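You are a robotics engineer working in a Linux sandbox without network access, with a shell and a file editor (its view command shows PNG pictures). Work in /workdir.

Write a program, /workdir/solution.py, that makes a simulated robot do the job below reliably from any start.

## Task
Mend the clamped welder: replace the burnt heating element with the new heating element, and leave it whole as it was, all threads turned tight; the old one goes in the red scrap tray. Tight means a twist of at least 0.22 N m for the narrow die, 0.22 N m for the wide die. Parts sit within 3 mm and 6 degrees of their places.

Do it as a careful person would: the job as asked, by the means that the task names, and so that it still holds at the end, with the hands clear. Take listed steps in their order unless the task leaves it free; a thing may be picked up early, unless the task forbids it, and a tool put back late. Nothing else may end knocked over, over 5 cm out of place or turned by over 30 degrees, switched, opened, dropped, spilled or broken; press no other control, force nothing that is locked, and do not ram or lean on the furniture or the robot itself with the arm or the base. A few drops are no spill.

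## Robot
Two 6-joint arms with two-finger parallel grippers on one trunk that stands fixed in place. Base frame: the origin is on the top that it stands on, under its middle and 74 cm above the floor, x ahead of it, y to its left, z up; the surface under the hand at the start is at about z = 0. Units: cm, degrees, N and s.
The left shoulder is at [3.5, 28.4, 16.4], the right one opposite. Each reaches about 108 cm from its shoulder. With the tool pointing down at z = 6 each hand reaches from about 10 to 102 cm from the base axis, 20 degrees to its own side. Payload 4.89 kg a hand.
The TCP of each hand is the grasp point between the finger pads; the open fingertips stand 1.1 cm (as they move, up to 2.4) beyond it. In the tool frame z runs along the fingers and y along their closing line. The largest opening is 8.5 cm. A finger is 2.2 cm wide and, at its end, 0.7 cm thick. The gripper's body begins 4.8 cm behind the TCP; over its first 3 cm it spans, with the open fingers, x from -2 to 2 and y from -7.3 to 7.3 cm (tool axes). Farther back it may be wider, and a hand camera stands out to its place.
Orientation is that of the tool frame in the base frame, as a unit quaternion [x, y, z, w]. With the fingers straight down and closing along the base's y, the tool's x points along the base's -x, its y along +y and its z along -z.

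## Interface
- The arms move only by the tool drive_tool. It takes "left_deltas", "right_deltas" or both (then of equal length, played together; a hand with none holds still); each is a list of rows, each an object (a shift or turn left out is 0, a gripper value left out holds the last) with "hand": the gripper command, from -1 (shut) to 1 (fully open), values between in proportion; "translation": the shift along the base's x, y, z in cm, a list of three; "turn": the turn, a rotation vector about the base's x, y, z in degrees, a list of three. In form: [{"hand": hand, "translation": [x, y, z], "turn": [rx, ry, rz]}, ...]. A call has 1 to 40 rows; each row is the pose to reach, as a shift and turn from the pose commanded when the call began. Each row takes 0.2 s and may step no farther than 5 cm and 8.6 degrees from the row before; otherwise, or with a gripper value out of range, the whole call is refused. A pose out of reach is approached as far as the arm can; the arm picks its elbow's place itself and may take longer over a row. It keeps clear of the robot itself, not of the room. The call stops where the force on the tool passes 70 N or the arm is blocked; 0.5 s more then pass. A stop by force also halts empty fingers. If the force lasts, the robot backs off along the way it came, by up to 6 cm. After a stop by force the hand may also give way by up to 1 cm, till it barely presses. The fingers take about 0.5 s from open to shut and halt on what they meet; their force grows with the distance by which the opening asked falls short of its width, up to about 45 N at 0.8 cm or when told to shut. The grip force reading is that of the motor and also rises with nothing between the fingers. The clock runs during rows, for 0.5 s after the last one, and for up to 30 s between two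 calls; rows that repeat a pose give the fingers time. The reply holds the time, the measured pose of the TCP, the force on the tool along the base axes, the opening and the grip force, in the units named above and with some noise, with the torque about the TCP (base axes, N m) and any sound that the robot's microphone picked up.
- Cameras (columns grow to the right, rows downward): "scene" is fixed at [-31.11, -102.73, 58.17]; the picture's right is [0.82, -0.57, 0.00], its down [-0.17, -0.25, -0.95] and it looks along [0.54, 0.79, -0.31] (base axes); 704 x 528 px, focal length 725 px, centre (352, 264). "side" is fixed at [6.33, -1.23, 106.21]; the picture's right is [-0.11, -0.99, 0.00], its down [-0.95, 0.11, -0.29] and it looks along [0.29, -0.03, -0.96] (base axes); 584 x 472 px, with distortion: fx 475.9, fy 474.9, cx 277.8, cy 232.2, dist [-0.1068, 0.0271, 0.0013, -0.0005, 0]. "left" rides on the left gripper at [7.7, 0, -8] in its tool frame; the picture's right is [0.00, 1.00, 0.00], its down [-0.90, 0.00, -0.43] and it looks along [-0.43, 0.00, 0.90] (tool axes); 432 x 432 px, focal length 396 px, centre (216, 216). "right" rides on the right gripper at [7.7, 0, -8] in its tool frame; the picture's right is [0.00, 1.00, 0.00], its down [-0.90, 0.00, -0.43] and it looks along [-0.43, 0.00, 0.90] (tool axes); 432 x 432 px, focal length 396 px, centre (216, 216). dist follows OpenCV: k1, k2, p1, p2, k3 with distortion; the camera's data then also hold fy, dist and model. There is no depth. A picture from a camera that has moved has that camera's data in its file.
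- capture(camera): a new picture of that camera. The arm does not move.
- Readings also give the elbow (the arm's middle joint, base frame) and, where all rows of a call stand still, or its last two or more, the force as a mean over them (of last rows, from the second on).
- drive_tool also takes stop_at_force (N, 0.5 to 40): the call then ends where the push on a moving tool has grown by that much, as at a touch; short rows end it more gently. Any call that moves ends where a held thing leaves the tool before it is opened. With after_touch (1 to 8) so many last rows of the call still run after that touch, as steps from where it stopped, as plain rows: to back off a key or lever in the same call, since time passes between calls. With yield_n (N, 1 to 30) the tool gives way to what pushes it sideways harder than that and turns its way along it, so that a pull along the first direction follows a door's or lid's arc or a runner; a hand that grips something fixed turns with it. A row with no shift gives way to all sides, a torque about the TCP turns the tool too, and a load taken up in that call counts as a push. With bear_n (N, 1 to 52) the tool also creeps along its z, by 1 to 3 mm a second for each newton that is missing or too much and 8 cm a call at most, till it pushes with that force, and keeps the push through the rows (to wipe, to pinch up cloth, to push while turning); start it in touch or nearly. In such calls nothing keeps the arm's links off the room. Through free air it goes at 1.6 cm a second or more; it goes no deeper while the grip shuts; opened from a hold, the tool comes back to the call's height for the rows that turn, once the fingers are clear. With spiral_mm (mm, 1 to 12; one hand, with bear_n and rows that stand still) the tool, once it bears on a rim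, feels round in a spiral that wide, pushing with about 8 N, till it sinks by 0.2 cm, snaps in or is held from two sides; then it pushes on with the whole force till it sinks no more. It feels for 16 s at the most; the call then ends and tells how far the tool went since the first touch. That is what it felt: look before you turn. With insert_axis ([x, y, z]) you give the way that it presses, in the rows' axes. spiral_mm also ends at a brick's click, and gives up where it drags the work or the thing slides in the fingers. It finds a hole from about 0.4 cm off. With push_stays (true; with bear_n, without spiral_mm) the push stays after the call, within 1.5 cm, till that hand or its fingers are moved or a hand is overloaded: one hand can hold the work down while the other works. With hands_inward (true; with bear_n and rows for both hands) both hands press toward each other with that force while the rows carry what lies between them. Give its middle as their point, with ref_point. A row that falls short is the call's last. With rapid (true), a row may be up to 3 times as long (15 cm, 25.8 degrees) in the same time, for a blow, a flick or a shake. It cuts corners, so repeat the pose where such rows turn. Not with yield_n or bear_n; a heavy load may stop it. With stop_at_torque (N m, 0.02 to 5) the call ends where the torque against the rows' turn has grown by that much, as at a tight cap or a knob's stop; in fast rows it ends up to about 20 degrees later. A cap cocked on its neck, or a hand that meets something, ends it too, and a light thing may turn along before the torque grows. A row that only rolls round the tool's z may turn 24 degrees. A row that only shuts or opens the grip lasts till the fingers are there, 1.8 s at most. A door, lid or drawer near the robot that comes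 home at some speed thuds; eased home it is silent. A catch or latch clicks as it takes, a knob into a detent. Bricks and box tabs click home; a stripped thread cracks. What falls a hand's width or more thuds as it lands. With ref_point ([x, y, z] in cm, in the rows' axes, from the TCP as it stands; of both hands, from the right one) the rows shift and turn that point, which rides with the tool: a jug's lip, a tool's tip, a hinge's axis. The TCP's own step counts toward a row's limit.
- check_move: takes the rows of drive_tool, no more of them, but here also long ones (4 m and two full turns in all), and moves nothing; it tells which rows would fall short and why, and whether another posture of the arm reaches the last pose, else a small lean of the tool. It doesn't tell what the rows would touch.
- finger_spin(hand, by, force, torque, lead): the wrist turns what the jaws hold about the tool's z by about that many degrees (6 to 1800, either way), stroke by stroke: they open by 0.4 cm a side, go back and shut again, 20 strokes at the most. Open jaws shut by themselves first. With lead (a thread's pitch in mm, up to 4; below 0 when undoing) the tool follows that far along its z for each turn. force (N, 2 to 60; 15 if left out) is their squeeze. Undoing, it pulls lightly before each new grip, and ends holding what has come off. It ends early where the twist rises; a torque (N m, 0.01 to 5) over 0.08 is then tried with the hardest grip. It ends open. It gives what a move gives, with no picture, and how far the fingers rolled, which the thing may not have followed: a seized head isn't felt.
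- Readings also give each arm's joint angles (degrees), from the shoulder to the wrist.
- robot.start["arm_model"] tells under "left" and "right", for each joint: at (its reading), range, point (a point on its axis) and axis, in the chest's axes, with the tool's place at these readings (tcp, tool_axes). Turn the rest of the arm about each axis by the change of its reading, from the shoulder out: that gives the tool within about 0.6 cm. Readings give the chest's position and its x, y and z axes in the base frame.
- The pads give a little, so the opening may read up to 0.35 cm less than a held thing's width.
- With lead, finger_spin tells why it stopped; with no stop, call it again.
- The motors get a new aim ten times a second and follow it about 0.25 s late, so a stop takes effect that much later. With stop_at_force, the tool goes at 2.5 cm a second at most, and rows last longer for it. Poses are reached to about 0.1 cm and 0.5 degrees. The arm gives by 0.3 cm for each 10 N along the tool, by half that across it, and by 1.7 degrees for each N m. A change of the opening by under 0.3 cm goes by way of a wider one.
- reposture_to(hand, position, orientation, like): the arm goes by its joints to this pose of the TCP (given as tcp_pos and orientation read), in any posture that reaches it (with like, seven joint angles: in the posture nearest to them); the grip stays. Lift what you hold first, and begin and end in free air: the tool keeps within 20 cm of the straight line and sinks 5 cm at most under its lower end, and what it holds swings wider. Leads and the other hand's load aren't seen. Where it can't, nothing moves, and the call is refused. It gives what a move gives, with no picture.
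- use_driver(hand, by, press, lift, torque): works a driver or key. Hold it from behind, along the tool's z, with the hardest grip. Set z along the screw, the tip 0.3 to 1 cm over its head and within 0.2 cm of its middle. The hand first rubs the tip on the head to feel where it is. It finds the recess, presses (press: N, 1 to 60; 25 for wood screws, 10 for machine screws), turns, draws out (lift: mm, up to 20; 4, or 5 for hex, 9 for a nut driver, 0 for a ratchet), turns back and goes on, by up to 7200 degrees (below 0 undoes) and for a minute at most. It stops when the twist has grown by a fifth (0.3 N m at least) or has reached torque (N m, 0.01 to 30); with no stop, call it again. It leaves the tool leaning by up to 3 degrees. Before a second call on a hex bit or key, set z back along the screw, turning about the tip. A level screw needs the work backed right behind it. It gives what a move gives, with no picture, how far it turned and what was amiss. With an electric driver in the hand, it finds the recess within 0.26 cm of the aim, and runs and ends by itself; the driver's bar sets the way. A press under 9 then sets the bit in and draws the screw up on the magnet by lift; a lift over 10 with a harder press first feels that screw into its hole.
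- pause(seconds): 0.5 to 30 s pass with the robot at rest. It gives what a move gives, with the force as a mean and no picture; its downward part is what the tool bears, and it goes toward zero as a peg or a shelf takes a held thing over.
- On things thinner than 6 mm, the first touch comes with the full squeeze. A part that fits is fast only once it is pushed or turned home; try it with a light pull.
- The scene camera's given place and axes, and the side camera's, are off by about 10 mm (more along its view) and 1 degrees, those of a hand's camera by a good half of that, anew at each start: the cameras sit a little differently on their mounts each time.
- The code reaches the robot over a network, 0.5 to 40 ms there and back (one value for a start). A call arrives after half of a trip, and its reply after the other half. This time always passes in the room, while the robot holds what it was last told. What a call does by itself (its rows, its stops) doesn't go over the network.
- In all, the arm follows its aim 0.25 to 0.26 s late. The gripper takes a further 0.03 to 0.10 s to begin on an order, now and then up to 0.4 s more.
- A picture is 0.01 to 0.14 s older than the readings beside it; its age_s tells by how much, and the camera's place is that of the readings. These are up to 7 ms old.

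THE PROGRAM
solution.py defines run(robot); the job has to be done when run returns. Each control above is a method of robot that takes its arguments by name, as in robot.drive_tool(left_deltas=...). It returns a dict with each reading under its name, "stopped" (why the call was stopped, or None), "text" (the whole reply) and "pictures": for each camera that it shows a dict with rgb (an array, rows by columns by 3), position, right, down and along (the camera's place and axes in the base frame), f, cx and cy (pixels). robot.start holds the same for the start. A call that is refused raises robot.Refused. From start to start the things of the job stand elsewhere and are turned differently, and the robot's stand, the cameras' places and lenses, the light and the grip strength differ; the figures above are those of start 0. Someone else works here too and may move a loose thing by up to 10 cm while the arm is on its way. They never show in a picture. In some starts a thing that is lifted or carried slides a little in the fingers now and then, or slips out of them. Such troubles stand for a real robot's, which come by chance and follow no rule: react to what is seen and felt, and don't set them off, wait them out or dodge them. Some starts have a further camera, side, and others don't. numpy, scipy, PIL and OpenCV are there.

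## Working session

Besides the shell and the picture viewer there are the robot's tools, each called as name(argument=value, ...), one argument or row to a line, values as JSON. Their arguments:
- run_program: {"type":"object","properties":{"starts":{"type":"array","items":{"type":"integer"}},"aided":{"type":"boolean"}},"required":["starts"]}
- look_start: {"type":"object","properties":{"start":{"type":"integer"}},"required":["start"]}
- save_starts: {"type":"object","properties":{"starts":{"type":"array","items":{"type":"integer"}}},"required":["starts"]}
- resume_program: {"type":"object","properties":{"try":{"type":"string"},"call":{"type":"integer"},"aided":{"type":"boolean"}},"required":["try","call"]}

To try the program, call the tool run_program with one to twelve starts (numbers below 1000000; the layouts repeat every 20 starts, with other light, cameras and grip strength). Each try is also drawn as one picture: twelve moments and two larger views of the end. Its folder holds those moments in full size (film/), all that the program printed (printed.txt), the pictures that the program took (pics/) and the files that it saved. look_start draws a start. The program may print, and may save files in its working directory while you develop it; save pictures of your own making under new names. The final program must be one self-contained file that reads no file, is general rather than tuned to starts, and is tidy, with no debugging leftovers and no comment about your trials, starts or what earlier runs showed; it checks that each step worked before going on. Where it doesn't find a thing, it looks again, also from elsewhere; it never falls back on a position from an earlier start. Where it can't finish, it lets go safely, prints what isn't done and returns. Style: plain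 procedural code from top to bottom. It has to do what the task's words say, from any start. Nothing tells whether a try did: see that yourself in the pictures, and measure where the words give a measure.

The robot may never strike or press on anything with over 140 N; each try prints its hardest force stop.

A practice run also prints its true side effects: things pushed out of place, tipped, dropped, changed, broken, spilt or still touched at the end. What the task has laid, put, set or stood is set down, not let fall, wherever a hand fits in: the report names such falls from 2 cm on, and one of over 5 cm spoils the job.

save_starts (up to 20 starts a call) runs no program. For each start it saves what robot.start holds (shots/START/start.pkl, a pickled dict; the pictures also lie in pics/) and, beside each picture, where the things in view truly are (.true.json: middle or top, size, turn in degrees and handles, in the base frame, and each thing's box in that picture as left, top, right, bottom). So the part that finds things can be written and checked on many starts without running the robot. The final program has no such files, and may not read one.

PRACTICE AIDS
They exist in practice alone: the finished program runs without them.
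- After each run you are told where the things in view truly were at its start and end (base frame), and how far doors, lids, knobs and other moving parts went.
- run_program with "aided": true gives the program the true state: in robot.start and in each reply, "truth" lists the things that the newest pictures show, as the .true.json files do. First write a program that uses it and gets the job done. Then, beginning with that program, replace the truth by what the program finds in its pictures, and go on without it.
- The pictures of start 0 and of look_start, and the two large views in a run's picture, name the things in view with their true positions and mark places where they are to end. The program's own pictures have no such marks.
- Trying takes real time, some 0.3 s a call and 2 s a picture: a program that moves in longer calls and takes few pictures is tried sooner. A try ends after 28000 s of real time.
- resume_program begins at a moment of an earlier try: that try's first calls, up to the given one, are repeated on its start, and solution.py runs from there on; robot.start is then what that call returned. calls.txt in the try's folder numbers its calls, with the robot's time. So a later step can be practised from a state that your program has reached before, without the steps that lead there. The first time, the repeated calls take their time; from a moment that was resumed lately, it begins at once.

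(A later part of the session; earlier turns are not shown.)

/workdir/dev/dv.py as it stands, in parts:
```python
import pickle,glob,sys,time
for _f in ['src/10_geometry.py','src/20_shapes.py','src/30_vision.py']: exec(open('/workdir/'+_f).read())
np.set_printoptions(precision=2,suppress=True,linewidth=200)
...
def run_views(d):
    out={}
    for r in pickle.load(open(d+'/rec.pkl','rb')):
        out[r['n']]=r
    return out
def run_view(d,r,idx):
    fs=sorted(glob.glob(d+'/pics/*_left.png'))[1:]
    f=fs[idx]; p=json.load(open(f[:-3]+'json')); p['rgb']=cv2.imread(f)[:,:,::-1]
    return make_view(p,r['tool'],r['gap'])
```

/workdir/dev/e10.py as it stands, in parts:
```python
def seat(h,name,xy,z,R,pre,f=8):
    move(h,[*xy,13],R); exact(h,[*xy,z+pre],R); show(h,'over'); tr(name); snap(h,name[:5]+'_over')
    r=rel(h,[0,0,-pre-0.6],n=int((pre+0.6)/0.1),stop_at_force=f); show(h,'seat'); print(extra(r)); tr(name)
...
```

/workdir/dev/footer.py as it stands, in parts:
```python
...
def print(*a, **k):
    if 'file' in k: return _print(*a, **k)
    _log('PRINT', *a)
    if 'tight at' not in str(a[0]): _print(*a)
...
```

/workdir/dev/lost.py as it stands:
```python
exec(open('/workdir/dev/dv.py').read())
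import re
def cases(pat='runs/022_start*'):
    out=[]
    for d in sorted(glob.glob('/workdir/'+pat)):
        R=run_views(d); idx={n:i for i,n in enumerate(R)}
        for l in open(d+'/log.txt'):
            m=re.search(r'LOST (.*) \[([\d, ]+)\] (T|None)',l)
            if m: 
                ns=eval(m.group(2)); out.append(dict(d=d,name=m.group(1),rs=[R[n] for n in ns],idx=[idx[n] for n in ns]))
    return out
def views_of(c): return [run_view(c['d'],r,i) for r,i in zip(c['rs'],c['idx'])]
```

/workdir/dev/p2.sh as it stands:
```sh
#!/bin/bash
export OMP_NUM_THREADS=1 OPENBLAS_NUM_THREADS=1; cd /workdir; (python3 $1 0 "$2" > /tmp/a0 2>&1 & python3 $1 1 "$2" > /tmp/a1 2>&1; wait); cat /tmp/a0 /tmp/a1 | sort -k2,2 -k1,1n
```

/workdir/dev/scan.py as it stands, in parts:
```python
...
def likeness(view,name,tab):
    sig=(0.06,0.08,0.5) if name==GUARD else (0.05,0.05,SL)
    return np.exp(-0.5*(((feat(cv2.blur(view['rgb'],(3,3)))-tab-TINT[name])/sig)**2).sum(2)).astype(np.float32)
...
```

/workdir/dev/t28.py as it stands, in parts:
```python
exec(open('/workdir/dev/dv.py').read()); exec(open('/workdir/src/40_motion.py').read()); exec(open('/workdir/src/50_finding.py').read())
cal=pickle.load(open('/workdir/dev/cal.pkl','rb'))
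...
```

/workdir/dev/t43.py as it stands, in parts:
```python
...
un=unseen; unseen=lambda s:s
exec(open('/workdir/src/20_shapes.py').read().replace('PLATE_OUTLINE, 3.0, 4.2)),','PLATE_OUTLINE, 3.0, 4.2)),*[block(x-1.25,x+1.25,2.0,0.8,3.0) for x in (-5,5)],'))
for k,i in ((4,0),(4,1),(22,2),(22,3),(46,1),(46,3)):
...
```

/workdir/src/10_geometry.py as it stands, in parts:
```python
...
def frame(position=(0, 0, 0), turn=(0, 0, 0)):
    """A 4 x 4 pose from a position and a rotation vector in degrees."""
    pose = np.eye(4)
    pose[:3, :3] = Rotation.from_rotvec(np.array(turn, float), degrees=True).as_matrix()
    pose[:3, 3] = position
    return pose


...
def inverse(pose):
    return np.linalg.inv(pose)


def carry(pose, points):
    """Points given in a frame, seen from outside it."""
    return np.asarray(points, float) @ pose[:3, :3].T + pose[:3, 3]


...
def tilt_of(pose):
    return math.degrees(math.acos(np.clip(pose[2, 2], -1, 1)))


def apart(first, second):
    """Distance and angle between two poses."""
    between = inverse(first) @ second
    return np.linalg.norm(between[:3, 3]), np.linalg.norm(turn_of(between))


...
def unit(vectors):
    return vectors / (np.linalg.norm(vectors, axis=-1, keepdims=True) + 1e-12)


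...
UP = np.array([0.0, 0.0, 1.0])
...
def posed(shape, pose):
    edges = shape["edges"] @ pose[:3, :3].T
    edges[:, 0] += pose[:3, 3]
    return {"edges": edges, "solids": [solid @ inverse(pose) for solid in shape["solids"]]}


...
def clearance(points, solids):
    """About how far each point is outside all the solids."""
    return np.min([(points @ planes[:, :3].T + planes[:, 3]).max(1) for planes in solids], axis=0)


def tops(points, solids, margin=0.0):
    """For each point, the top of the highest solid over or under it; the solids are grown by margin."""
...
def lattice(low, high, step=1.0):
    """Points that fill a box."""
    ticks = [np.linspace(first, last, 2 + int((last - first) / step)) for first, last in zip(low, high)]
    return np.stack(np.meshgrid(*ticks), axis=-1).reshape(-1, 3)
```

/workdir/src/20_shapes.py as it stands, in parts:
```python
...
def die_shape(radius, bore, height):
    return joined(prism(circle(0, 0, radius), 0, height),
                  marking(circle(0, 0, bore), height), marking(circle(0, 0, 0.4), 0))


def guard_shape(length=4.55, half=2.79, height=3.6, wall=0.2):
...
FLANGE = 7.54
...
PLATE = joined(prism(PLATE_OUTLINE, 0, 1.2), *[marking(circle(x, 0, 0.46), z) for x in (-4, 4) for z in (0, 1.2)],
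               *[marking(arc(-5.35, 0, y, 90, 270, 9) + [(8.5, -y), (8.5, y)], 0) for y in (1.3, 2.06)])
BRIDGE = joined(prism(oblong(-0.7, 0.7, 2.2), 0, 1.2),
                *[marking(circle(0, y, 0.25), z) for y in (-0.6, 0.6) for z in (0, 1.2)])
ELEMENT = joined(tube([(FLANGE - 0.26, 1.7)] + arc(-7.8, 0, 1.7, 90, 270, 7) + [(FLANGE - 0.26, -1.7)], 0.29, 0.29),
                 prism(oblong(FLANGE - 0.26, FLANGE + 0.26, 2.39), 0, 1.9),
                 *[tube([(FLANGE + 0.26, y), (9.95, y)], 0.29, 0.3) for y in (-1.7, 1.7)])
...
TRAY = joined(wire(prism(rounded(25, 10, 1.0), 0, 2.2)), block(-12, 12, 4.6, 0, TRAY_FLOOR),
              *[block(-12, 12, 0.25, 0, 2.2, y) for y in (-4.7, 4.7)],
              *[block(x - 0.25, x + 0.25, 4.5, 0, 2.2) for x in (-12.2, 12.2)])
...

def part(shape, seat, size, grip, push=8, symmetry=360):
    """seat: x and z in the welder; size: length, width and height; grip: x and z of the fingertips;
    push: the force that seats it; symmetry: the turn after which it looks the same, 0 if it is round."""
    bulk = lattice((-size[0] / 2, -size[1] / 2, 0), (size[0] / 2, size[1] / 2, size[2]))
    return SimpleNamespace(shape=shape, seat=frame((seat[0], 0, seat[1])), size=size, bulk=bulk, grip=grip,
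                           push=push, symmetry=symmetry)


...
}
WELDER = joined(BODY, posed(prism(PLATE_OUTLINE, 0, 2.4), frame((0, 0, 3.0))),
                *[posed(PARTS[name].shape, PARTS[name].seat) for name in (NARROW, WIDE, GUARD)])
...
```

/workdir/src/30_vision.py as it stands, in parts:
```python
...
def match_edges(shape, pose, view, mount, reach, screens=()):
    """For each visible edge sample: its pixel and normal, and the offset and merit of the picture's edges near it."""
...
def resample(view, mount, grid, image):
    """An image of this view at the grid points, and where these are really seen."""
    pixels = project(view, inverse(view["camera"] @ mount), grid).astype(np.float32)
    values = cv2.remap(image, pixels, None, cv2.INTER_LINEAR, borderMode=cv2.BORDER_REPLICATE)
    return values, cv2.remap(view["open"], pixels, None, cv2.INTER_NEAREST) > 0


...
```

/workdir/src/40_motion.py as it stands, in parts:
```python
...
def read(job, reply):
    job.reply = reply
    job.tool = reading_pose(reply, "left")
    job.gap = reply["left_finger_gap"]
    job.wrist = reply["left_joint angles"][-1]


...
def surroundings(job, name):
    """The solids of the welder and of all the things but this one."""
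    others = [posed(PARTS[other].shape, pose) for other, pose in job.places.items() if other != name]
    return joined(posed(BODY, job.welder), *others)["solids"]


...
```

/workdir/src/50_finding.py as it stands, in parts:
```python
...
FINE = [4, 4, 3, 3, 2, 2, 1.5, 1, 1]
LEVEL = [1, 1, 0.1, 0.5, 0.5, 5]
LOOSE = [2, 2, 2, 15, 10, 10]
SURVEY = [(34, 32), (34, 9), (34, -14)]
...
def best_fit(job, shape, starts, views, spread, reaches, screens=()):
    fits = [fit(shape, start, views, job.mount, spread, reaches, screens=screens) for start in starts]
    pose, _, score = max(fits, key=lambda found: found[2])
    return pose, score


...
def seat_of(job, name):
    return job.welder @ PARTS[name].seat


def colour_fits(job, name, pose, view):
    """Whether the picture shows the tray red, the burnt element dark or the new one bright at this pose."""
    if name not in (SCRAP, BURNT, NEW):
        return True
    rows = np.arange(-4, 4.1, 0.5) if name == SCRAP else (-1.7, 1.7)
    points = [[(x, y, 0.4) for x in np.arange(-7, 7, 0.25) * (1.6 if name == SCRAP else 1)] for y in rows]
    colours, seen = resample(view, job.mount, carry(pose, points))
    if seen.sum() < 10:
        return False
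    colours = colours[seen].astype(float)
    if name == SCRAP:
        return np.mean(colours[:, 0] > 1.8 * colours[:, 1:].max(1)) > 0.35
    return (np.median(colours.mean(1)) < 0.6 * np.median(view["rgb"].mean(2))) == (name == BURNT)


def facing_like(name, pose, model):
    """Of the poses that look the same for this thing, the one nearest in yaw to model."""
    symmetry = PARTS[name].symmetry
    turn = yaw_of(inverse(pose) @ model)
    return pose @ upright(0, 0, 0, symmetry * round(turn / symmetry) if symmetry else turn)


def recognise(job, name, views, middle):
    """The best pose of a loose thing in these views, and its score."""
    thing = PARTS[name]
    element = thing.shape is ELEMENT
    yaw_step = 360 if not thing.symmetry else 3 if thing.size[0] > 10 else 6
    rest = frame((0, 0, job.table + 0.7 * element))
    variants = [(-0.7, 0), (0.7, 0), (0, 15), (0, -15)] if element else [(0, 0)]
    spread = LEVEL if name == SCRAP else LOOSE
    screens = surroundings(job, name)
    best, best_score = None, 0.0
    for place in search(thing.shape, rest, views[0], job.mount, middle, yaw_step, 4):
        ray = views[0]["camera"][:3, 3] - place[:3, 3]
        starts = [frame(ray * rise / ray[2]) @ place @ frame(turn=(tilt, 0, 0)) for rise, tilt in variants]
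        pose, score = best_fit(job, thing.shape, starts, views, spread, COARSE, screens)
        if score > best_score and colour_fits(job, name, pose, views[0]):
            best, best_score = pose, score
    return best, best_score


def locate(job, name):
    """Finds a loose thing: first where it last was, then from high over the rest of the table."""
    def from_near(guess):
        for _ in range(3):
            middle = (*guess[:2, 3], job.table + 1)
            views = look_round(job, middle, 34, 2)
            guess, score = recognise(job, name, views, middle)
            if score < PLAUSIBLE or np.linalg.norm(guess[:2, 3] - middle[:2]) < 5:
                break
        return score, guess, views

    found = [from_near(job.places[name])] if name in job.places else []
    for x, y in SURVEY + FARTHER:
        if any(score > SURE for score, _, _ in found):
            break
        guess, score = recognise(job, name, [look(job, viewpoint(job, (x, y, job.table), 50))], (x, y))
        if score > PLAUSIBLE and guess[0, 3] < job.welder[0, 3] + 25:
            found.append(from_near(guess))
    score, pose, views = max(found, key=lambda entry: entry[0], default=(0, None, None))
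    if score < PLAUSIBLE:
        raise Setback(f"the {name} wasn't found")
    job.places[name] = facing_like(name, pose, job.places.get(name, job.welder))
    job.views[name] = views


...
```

```bash
cd /workdir; python3 - <<'E'
def sub(f,a,b,n=1):
    s=open(f).read(); assert s.count(a)>=1,(f,a); open(f,'w').write(s.replace(a,b) if n==0 else s.replace(a,b,n))
h='src/20_shapes.py'
s=open(h).read()
a=s.index('def part('); b=s.index('WELDER = ')
s=s[:a]+'''def part(shape, size, tint, seat=(0, 0), grip=None, push=8, symmetry=360, twin=np.eye(4)):
    """size: length, width and height; tint: its colour against the grey of the dies; seat: x and z in the welder;
    grip: x and z of the fingertips; push: the force that seats it; symmetry: the turn after which it looks
    the same, 0 if it is round; twin: a turn after which it only has nearly the same outline."""
    edges = shape["edges"]
    return SimpleNamespace(
        shape=shape, size=size, tint=np.array(tint), seat=frame((seat[0], 0, seat[1])), grip=grip, push=push,
        symmetry=symmetry, twin=twin, middle=size[2] / 2 * UP, skin=edges[:, 0] - 0.15 * (edges[:, 2] + edges[:, 3]),
        bulk=lattice((-size[0] / 2, -size[1] / 2, 0), (size[0] / 2, size[1] / 2, size[2])))


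def flipped(height):
    return frame((0, 0, height), (180, 0, 0))


NARROW, WIDE, GUARD, UPPER = "narrow die", "wide die", "terminal guard", "upper half plate"
PORCELAIN, BURNT, NEW, SCRAP = "porcelain bridge", "burnt heating element", "new heating element", "scrap tray"
PARTS = {
    NARROW: part(die_shape(1.75, 1.25, 2.88), (3.5, 3.5, 2.9), (0, 0, 0.1), (-4, 5.4), (0, 0.8),
                 symmetry=0, twin=flipped(2.88)),
    WIDE: part(die_shape(2.5, 2.06, 3.54), (5, 5, 3.5), (0, 0, 0), (4, 5.4), (0, 1.0), symmetry=0, twin=flipped(3.54)),
    GUARD: part(guard_shape(), (4.6, 5.6, 3.6), (-0.17, 0.06, 0.15), (11.1, 2.65), (0, 1.4), push=14, symmetry=180),
    UPPER: part(PLATE, (17, 5.6, 1.2), (0.01, -0.02, 0.6), (0, 4.2), (0, 0.2), twin=flipped(1.2)),
    PORCELAIN: part(BRIDGE, (1.4, 4.4, 1.2), (0.04, -0.04, 0.8), (11.2, 4.5), (0.4, 0.2),
                    symmetry=180, twin=frame((-0.6, 0, 0.6), (0, 90, 0))),
    BURNT: part(ELEMENT, (19.8, 4.8, 1.9), (0.14, -0.07, -0.7), (2.39, 3.8), (FLANGE + 0.1, 0.4), twin=flipped(0.58)),
    NEW: part(ELEMENT, (19.8, 4.8, 1.9), (0.04, -0.08, 0.65), (2.39, 3.8), (FLANGE + 0.1, 0.4), twin=flipped(0.58)),
    SCRAP: part(TRAY, (25, 10, 2.2), (0.95, -0.09, -0.35), symmetry=180),
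}
'''+s[b:]
open(h,'w').write(s)
v='src/30_vision.py'
s=open(v).read()
s+='''

def agreement(edges, turns, places, view, mount, field):
    """How well the edge samples, in each of many poses, correlate with a blurred edge field of the view."""
    points, tangents, first, second = edges.transpose(1, 2, 0).astype(np.float32)
    to_camera = inverse(view["camera"] @ mount)
    axes = (to_camera[:3, :3] @ turns).astype(np.float32)
    origins = carry(to_camera, places).astype(np.float32)
    eyes = unit(-(origins[:, None] @ axes)[:, 0])
    shows = np.where((first * second).sum(0) < 0.7, np.maximum(eyes @ first, eyes @ second) > 0,
                     np.abs(eyes @ (first + second)) < 0.6)
    x, y, z = axes.transpose(1, 0, 2) @ points + origins.T[..., None]
    dx, dy, dz = axes.transpose(1, 0, 2) @ tangents
    u, v = x / np.maximum(z, 1), y / np.maximum(z, 1)
    column, row = view["centre"].tolist()
    found = cv2.remap(field, u * view["f"] + column, v * view["f"] + row, cv2.INTER_NEAREST).view(np.complex64)[..., 0]
    normals = dy - v * dz + 1j * (dx - u * dz)
    lengths = np.abs(normals) + 1e-6
    wanted = (normals / lengths) ** 2
    weights = shows * lengths / ((shows * lengths).sum(1, keepdims=True) + 1)
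    return ((weights * found * wanted).sum(1) - (weights * found).sum(1) * (weights * wanted).sum(1)).real


def agreements(edges, turns, places, views, mount, fields, blur):
    """The same, summed over the views and worked out in batches."""
    total = np.zeros(len(turns))
    for view, field in zip(views, fields):
        field = cv2.GaussianBlur(field, (0, 0), blur)
        field /= np.linalg.norm(field, axis=2, keepdims=True) + 0.3 / blur
        for batch in np.array_split(np.arange(len(turns)), len(turns) // 1000 + 1):
            total[batch] += agreement(edges, turns[batch], places[batch], view, mount, field)
    return total


def any_turns(last, count, chance):
    """Ways in which a fallen thing may be turned: on any side, leaning, or rolled from how it last was."""
    def spins(axis):
        return Rotation.from_rotvec(np.outer(chance.uniform(0, 360, count), axis), degrees=True)

    def jolts(angle):
        return Rotation.from_rotvec(chance.normal(0, angle, (count, 3)), degrees=True)

    sides = Rotation.create_group("O")[chance.integers(24, size=count)]
    kinds = [spins(UP), jolts(10) * spins(UP), spins(UP) * sides, jolts(30) * spins(UP) * sides,
             jolts(12) * Rotation.from_matrix(last[:3, :3]) * spins((1, 0, 0))]
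    return Rotation.concatenate(kinds).as_matrix()


def swarm(thing, last, views, mount, colours, solids, table, chance):
    """The likeliest poses of a thing that may lie anyhow; colours tells for each view where its colour shows.

    Many guesses are laid on the edges of that colour in the first view, and the best climb on from there.
    """
    fields = []
    for view, colour in zip(views, colours):
        field = cv2.resize(view["field"], None, fx=0.5, fy=0.5, interpolation=cv2.INTER_AREA)
        near_colour = cv2.dilate(cv2.erode(colour, np.ones((ER, ER))), np.ones((9, 9))) * view["open"]
        fields.append(field * near_colour[..., None] / (np.linalg.norm(field, axis=2, keepdims=True) + 16))

    edges = posed(thing.shape, frame(-thing.middle))["edges"]
    share = np.where((edges[:, 2] * edges[:, 3]).sum(1) < 0.7, 1, 0.25)
    direction = np.abs(edges[:, 1]).argmax(1)
    share /= np.sqrt(np.bincount(direction, share))[direction]
    edges = edges[chance.choice(len(edges), 96, replace=False, p=share / share.sum())]

    turns = any_turns(last, NN, chance)
    odds = np.linalg.norm(fields[0], axis=2).astype(float) ** 2 + 1e-9
    rows, columns = np.unravel_index(chance.choice(odds.size, len(turns), p=odds.ravel() / odds.sum()), odds.shape)
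    camera = views[0]["camera"] @ mount
    rays = np.c_[(np.c_[columns, rows] - views[0]["centre"]) / views[0]["f"], np.ones(len(rows))] @ camera[:3, :3].T
    rays /= rays[:, 2:]
    nearby = camera[:3, 3] + rays * (table + 3 - camera[2, 3]) + chance.normal(0, 2.5, rays.shape)
    heights = np.maximum(tops(nearby, solids), table) - (turns[:, 2] @ edges[:, 0].T).min(1)
    arms = np.einsum("nij,nj->ni", turns, edges[chance.integers(len(edges), size=len(turns)), 0])
    places = camera[:3, 3] + rays * (heights + arms[:, 2] - camera[2, 3])[:, None] - arms

    radii = np.sqrt(np.square(thing.size).sum() - np.square(thing.size)) / 2.5
    steps = [1.0, 0.8, 0.7] * (thing.size[0] > 10) + [0.7, 0.6, 0.5, 0.4, 0.3, 0.25, 0.2, 0.15, 0.1]
    scores = agreements(edges, turns, places, views, mount, fields, 1 + 8 * steps[0])
    for step in steps:
        best = np.argsort(-scores)[:15000]
        best = best[clearance(places[best], solids) > -0.3]
        cells = np.round(np.c_[places[best], 2 * np.abs(turns[best, 2])])
        best = best[np.sort(np.unique(cells, axis=0, return_index=True)[1])][:int(1200 * step)].repeat(20)
        jolts = chance.normal(0, step, (len(best), 6)) * np.resize(np.linspace(0, 1, 20) ** 0.5, len(best))[:, None]
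        turns, places = turns[best] @ Rotation.from_rotvec(jolts[:, 3:] / radii).as_matrix(), places[best] + jolts[:, :3]
        scores = agreements(edges, turns, places, views, mount, fields, 1 + 8 * step)
        best = scores.reshape(-1, 20).argmax(1) + np.arange(0, len(scores), 20)
        turns, places, scores = turns[best], places[best], scores[best]

    poses = []
    for i in np.argsort(-scores):
        pose = frame(places[i], Rotation.from_matrix(turns[i]).as_rotvec(degrees=True))
        if sum(apart(pose, other)[0] < 0.8 for other in poses) < 2 and len(poses) < 10:
            poses.append(pose)
    return [pose @ frame(-thing.middle) for pose in poses]
NN,ER=40000,2
'''
open(v,'w').write(s)

f='src/50_finding.py'
s=open(f).read()
a=s.index('def colour_fits('); b=s.index('def facing_like(')
s=s[:a]+'''def likeness(job, name, view):
    """How well each pixel has the colour of a thing."""
    tint = PARTS[name].tint
    leeway = np.array([0.05, 0.05, 0.4]) + np.array([0.2, 0.15, 0]) * abs(tint[0])
    return np.exp(-0.5 * (((view["tints"] - job.grey - tint) / leeway) ** 2).sum(2)).astype(np.float32)


def on_skin(job, name, pose, views, images):
    """The values of an image of each view at points just inside a thing's outline."""
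    found = [resample(view, job.mount, carry(pose, [PARTS[name].skin]), image) for view, image in zip(views, images)]
    return np.concatenate([values[seen] for values, seen in found])


def colour_fits(job, name, pose, views):
    values = on_skin(job, name, pose, views, [likeness(job, name, view) for view in views])
    return len(values) > 0 and values.mean() > 0.2


'''+s[b:]
a=s.index('def recognise('); b=s.index('def locate(')
s=s[:a]+'''def recognise(job, name, views):
    """The best pose of a loose thing in these views, and its score."""
    thing, solids = PARTS[name], surroundings(job, name)
    last = job.places.get(name, job.welder)
    colours = [likeness(job, name, view) for view in views]

    def rated(start):
        pose, score = best_fit(job, thing.shape, [start], views, LOOSE, FINE, solids)
        merits = np.concatenate([match_edges(thing.shape, pose, view, job.mount, 1, solids)[4] for view in views])
        points = carry(pose, thing.shape["edges"][:, 0])
        possible = (points[:, 2].min() > job.table - 0.5 and clearance(points, solids).min() > -0.6
                    and clearance(carry(pose, [thing.middle]), solids)[0] > -0.4 and colour_fits(job, name, pose, views))
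        return SimpleNamespace(pose=pose, score=score * possible, evidence=(merits - 0.45).sum() if possible else -math.inf)

    starts = [last, seat_of(job, name), *swarm(thing, last, views, job.mount, colours, solids, job.table, job.chance)]
    best = max(map(rated, starts), key=lambda found: found.evidence)
    best = max(rated(best.pose), rated(best.pose @ thing.twin), key=lambda found: found.evidence)
    return best.pose, best.score


'''+s[b:]
s=s.replace("LOOSE = [2, 2, 2, 15, 10, 10]","LOOSE = [1, 1, 1, 15, 15, 15]")
open(f,'w').write(s)
E
cat > dev/off.py <<'E'
exec(open('/workdir/dev/lost.py').read())
for _f in ['40_motion','50_finding','60_job']: exec(open('/workdir/src/%s.py'%_f).read())
cv2.setNumThreads(1)
_G={}
def offjob(d,r,keep=lambda o,p:True):
    job=SimpleNamespace(welder=r['welder'],mount=r['mount'],table=r['welder'][2,3],places={o:p for o,p in r['places'].items() if keep(o,p)},chance=np.random.default_rng(0),held=None,blocked=[],gap=8.5,tool=r['tool'])
    if d not in _G:
        R=list(run_views(d).values()); V=[run_view(d,R[i],i) for i in range(3,11)]
        _G[d]=np.median(on_skin(job,WIDE,seat_of(job,WIDE),V,[v['tints'] for v in V]),0)
    job.grey=_G[d]; return job
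E
cat > dev/t49.py <<'E'
exec(open('/workdir/dev/off.py').read())
exec(sys.argv[2] if len(sys.argv)>2 else '')
C=cases()
for k in range(int(sys.argv[1]),len(C),2):
    c=C[k]; name=c['name']; r=c['rs'][-1]; t=r['truth'].get(name)
    if not t or k in (24,25,55): continue
    V=views_of(c); job=offjob(c['d'],r,lambda o,p: o in (name,SCRAP,NEW) or apart(p,r['welder']@PARTS[o].seat)[0]<0.1)
    t0=time.time(); p,s=recognise(job,name,V)
    d=np.linalg.norm(carry(p,PARTS[name].middle)-t['centre']); dt=abs(tilt_of(p)-t['tilt'])
    if name==PORCELAIN: dt=min(dt,abs(180-tilt_of(p)-t['tilt']))
    print(k,name[:6],'OK ' if d<0.4 and dt<6 else 'BAD','d%.1f'%d,'t%.0f/%d'%(tilt_of(p),t['tilt']),'%.2f'%s,'col %.2f'%np.mean(on_skin(job,name,p,V,[likeness(job,name,v) for v in V])),'%.0fs'%(time.time()-t0),flush=True)
E
dev/p2.sh dev/t49.py > /tmp/o; grep -c OK /tmp/o; grep -v OK /tmp/o | cut -c1-120;  grep OK /tmp/o | awk '{a[$2]=a[$2] " " $6 "/" $8} END{for(k in a) print k,a[k]}'
```

```text
55
47 burnt  BAD d0.4 t90/74 0.38 col 0.21 10s
59 burnt  BAD d0.4 t102/72 0.44 col 0.25 10s
28 porcel BAD d0.4 t88/38 0.64 col 0.72 9s
45 upper  BAD d6.4 t0/121 0.00 col 0.43 8s
57 upper  BAD d8.5 t175/142 0.52 col 0.46 11s
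porcel  0.72/0.71 0.73/0.69 0.80/0.65 0.66/0.56 0.84/0.44 0.83/0.67 0.77/0.62 0.78/0.26 0.77/0.68
narrow  0.55/0.62 0.78/0.66 0.80/0.65 0.80/0.59 0.81/0.66 0.78/0.68 0.77/0.68 0.79/0.52 0.82/0.53 0.75/0.65
termin  0.72/0.50 0.72/0.41 0.80/0.38 0.76/0.40 0.80/0.33 0.79/0.35 0.74/0.34 0.83/0.40 0.67/0.43 0.76/0.50 0.81/0.42
upper  0.86/0.85 0.78/0.55 0.85/0.67 0.73/0.61 0.85/0.76 0.80/0.58 0.82/0.61 0.90/0.85
wide  t180/180/col t0/0/col t180/180/col t90/90/col t0/0/col t180/180/col t21/21/col t90/90/col t90/90/col
burnt  0.80/0.58 0.77/0.71 0.80/0.67 0.71/0.51 0.84/0.65 0.81/0.73 0.72/0.44 0.70/0.51
```

```bash
cd /workdir; python3 - <<'E'
def sub(f,a,b,n=1):
    s=open(f).read(); assert s.count(a)>=1,(f,a); open(f,'w').write(s.replace(a,b) if n==0 else s.replace(a,b,n))
sub('src/20_shapes.py','''        bulk=lattice(''','''        radii=np.sqrt(np.square(size).sum() - np.square(size)) / 2.5,
        bulk=lattice(''')
sub('src/30_vision.py','''    radii = np.sqrt(np.square(thing.size).sum() - np.square(thing.size)) / 2.5
''','')
sub('src/30_vision.py','''        turns, places = turns[best] @ Rotation.from_rotvec(jolts[:, 3:] / radii).as_matrix(), places[best] + jolts[:, :3]
''','''        turns = turns[best] @ Rotation.from_rotvec(jolts[:, 3:] / thing.radii).as_matrix()
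        places = places[best] + jolts[:, :3]
''')
sub('src/50_finding.py','''    starts = [last, seat_of(job, name), *swarm(thing, last, views, job.mount, colours, solids, job.table, job.chance)]
    best = max(map(rated, starts), key=lambda found: found.evidence)
    best = max(rated(best.pose), rated(best.pose @ thing.twin), key=lambda found: found.evidence)
    return best.pose, best.score
''','''    twists = [frame(thing.middle, sign * 35 * axis / thing.radii) @ frame(-thing.middle) for axis in np.eye(3) for sign in (-1, 1)]
    starts = [last, seat_of(job, name), *swarm(thing, last, views, job.mount, colours, solids, job.table, job.chance)]
    for _ in range(3):
        best = max(map(rated, starts), key=lambda found: found.evidence)
        starts = [best.pose @ change for change in (np.eye(4), thing.twin, *twists)]
    return best.pose, best.score
''')
E
cat > dev/t50.py <<'E'
exec(open('/workdir/dev/off.py').read())
exec(sys.argv[2] if len(sys.argv)>2 else '')
D=[d for d in sorted(glob.glob('/workdir/runs/02[12]_*')) if not d.endswith(('67','62'))]
for d in D[int(sys.argv[1])::2]:
    R=list(run_views(d).values()); r=R[-1]; V=[run_view(d,R[i],i) for i in range(3)]
    job=offjob(d,r); job.places={n:seat_of(job,n) for n in (NARROW,WIDE,GUARD,UPPER,PORCELAIN,BURNT)}
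    for name,tn in ((SCRAP,'red scrap tray'),(NEW,NEW)):
        t=next((q['truth'][tn] for q in R if tn in q['truth']),None); t0=time.time(); o=[]
        for v in V:
            p,s=recognise(job,name,[v]); o.append('%.2f/%4.1f'%(s,np.linalg.norm(carry(p,PARTS[name].middle)[:2]-t['centre'][:2])))
        print(d[-2:],name[:3],*o,'%.0fs'%(time.time()-t0),flush=True)
E
dev/p2.sh dev/t50.py
```

```text
41 new 0.68/ 8.1 0.69/ 0.2 0.00/18.6 18s
42 new 0.49/ 5.6 0.77/ 0.2 0.71/25.4 18s
43 new 0.00/ 0.4 0.75/22.6 0.56/38.4 20s
44 new 0.81/ 0.0 0.71/10.6 0.66/31.2 21s
45 new 0.64/ 0.1 0.69/23.1 0.53/47.8 16s
46 new 0.56/15.2 0.80/16.5 0.57/28.6 15s
47 new 0.54/ 9.8 0.25/31.2 0.59/33.0 17s
48 new 0.81/ 0.4 0.86/ 1.1 0.62/37.3 18s
49 new 0.76/ 0.2 0.83/ 0.4 0.59/29.4 19s
50 new 0.00/25.9 0.73/14.2 0.78/37.1 17s
60 new 0.67/23.7 0.47/15.3 0.75/11.7 17s
61 new 0.71/ 6.8 0.70/ 0.1 0.59/26.2 17s
63 new 0.67/ 0.5 0.73/29.8 0.57/51.9 14s
64 new 0.77/ 0.1 0.48/ 4.4 0.59/24.3 14s
65 new 0.73/ 0.0 0.74/22.9 0.71/48.1 18s
66 new 0.74/ 0.0 0.40/21.3 0.64/27.7 17s
68 new 0.77/ 0.1 0.89/ 0.8 0.58/53.1 16s
69 new 0.76/ 0.3 0.76/ 0.5 0.00/26.7 16s
70 new 0.00/ 0.3 0.76/ 0.1 0.74/37.2 17s
71 new 0.83/ 0.1 0.49/25.5 0.66/41.5 17s
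41 scr 0.00/18.8 0.00/22.7 0.57/11.4 15s
42 scr 0.00/24.8 0.00/25.8 0.87/ 0.2 15s
43 scr 0.00/24.8 0.00/ 0.5 0.00/27.5 18s
44 scr 0.00/23.3 0.00/25.8 0.83/ 0.1 16s
45 scr 0.00/26.3 0.00/26.0 0.00/26.2 14s
46 scr 0.00/26.0 0.00/26.0 0.00/27.5 15s
47 scr 0.00/23.7 0.00/25.8 0.75/ 1.3 14s
48 scr 0.00/26.2 0.00/26.0 0.00/27.0 14s
49 scr 0.00/25.9 0.00/25.9 0.86/ 1.5 15s
50 scr 0.00/26.0 0.00/25.8 0.00/26.9 14s
60 scr 0.00/23.4 0.00/25.8 0.60/12.0 14s
61 scr 0.00/19.3 0.00/22.9 0.00/24.2 13s
63 scr 0.00/25.9 0.00/ 0.5 0.00/27.3 11s
64 scr 0.00/24.7 0.00/25.8 0.53/12.0 11s
65 scr 0.00/26.1 0.00/25.9 0.00/26.4 13s
66 scr 0.00/26.0 0.77/ 0.8 0.00/26.4 13s
68 scr 0.00/26.1 0.00/25.8 0.00/27.1 14s
69 scr 0.00/24.0 0.00/25.8 0.00/26.2 14s
70 scr 0.00/26.1 0.00/25.8 0.00/27.1 12s
71 scr 0.00/24.2 0.00/26.0 0.82/ 0.3 12s
```

```bash
cd /workdir; ls; ls src dev dev/src_021; wc -l src/*
```

```text
__pycache__
dev
pics
runs
shots
solution.py
src
start0
dev:
arm.py
build.sh
cal.pkl
dv.py
e1.py
e10.py
e11.py
e12.py
e13.py
e14.py
e2.py
e3.py
e4.py
e5.py
e6.py
e7.py
e8.py
e9.py
el.pkl
footer.py
lg.sh
lib.py
lost.py
m_scene0.png
m_scene1.png
m_side0.png
m_side1.png
mont.py
off.py
p2.sh
scan.py
shapes_dev.py
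src_021
t1.py
t10.py
t11.py
t2.py
t20.py
t21.py
t22.py
t23.py
t24.py
t25.py
t26.py
t27.py
t28.py
t29.py
t3.py
t30.py
t31.py
t4.py
t40.py
t41.py
t42.py
t43.py
t44.py
t45.py
t46.py
t47.py
t48.py
t49.py
t5.py
t50.py
t6.py
t7.py
t8.py
t9.py
tab.py
tile.py
tru0.pkl
tru1.pkl
true0.pkl
true1.pkl
v1.png
v2.png
v3.png
v4.png
x1.py
x2.py

dev/src_021:
00_head.py
10_geometry.py
20_shapes.py
30_vision.py
40_motion.py
50_finding.py
60_job.py

src:
00_head.py
10_geometry.py
20_shapes.py
30_vision.py
40_motion.py
50_finding.py
60_job.py
    7 src/00_head.py
  201 src/10_geometry.py
   99 src/20_shapes.py
  243 src/30_vision.py
  222 src/40_motion.py
  228 src/50_finding.py
  287 src/60_job.py
 1287 total
```

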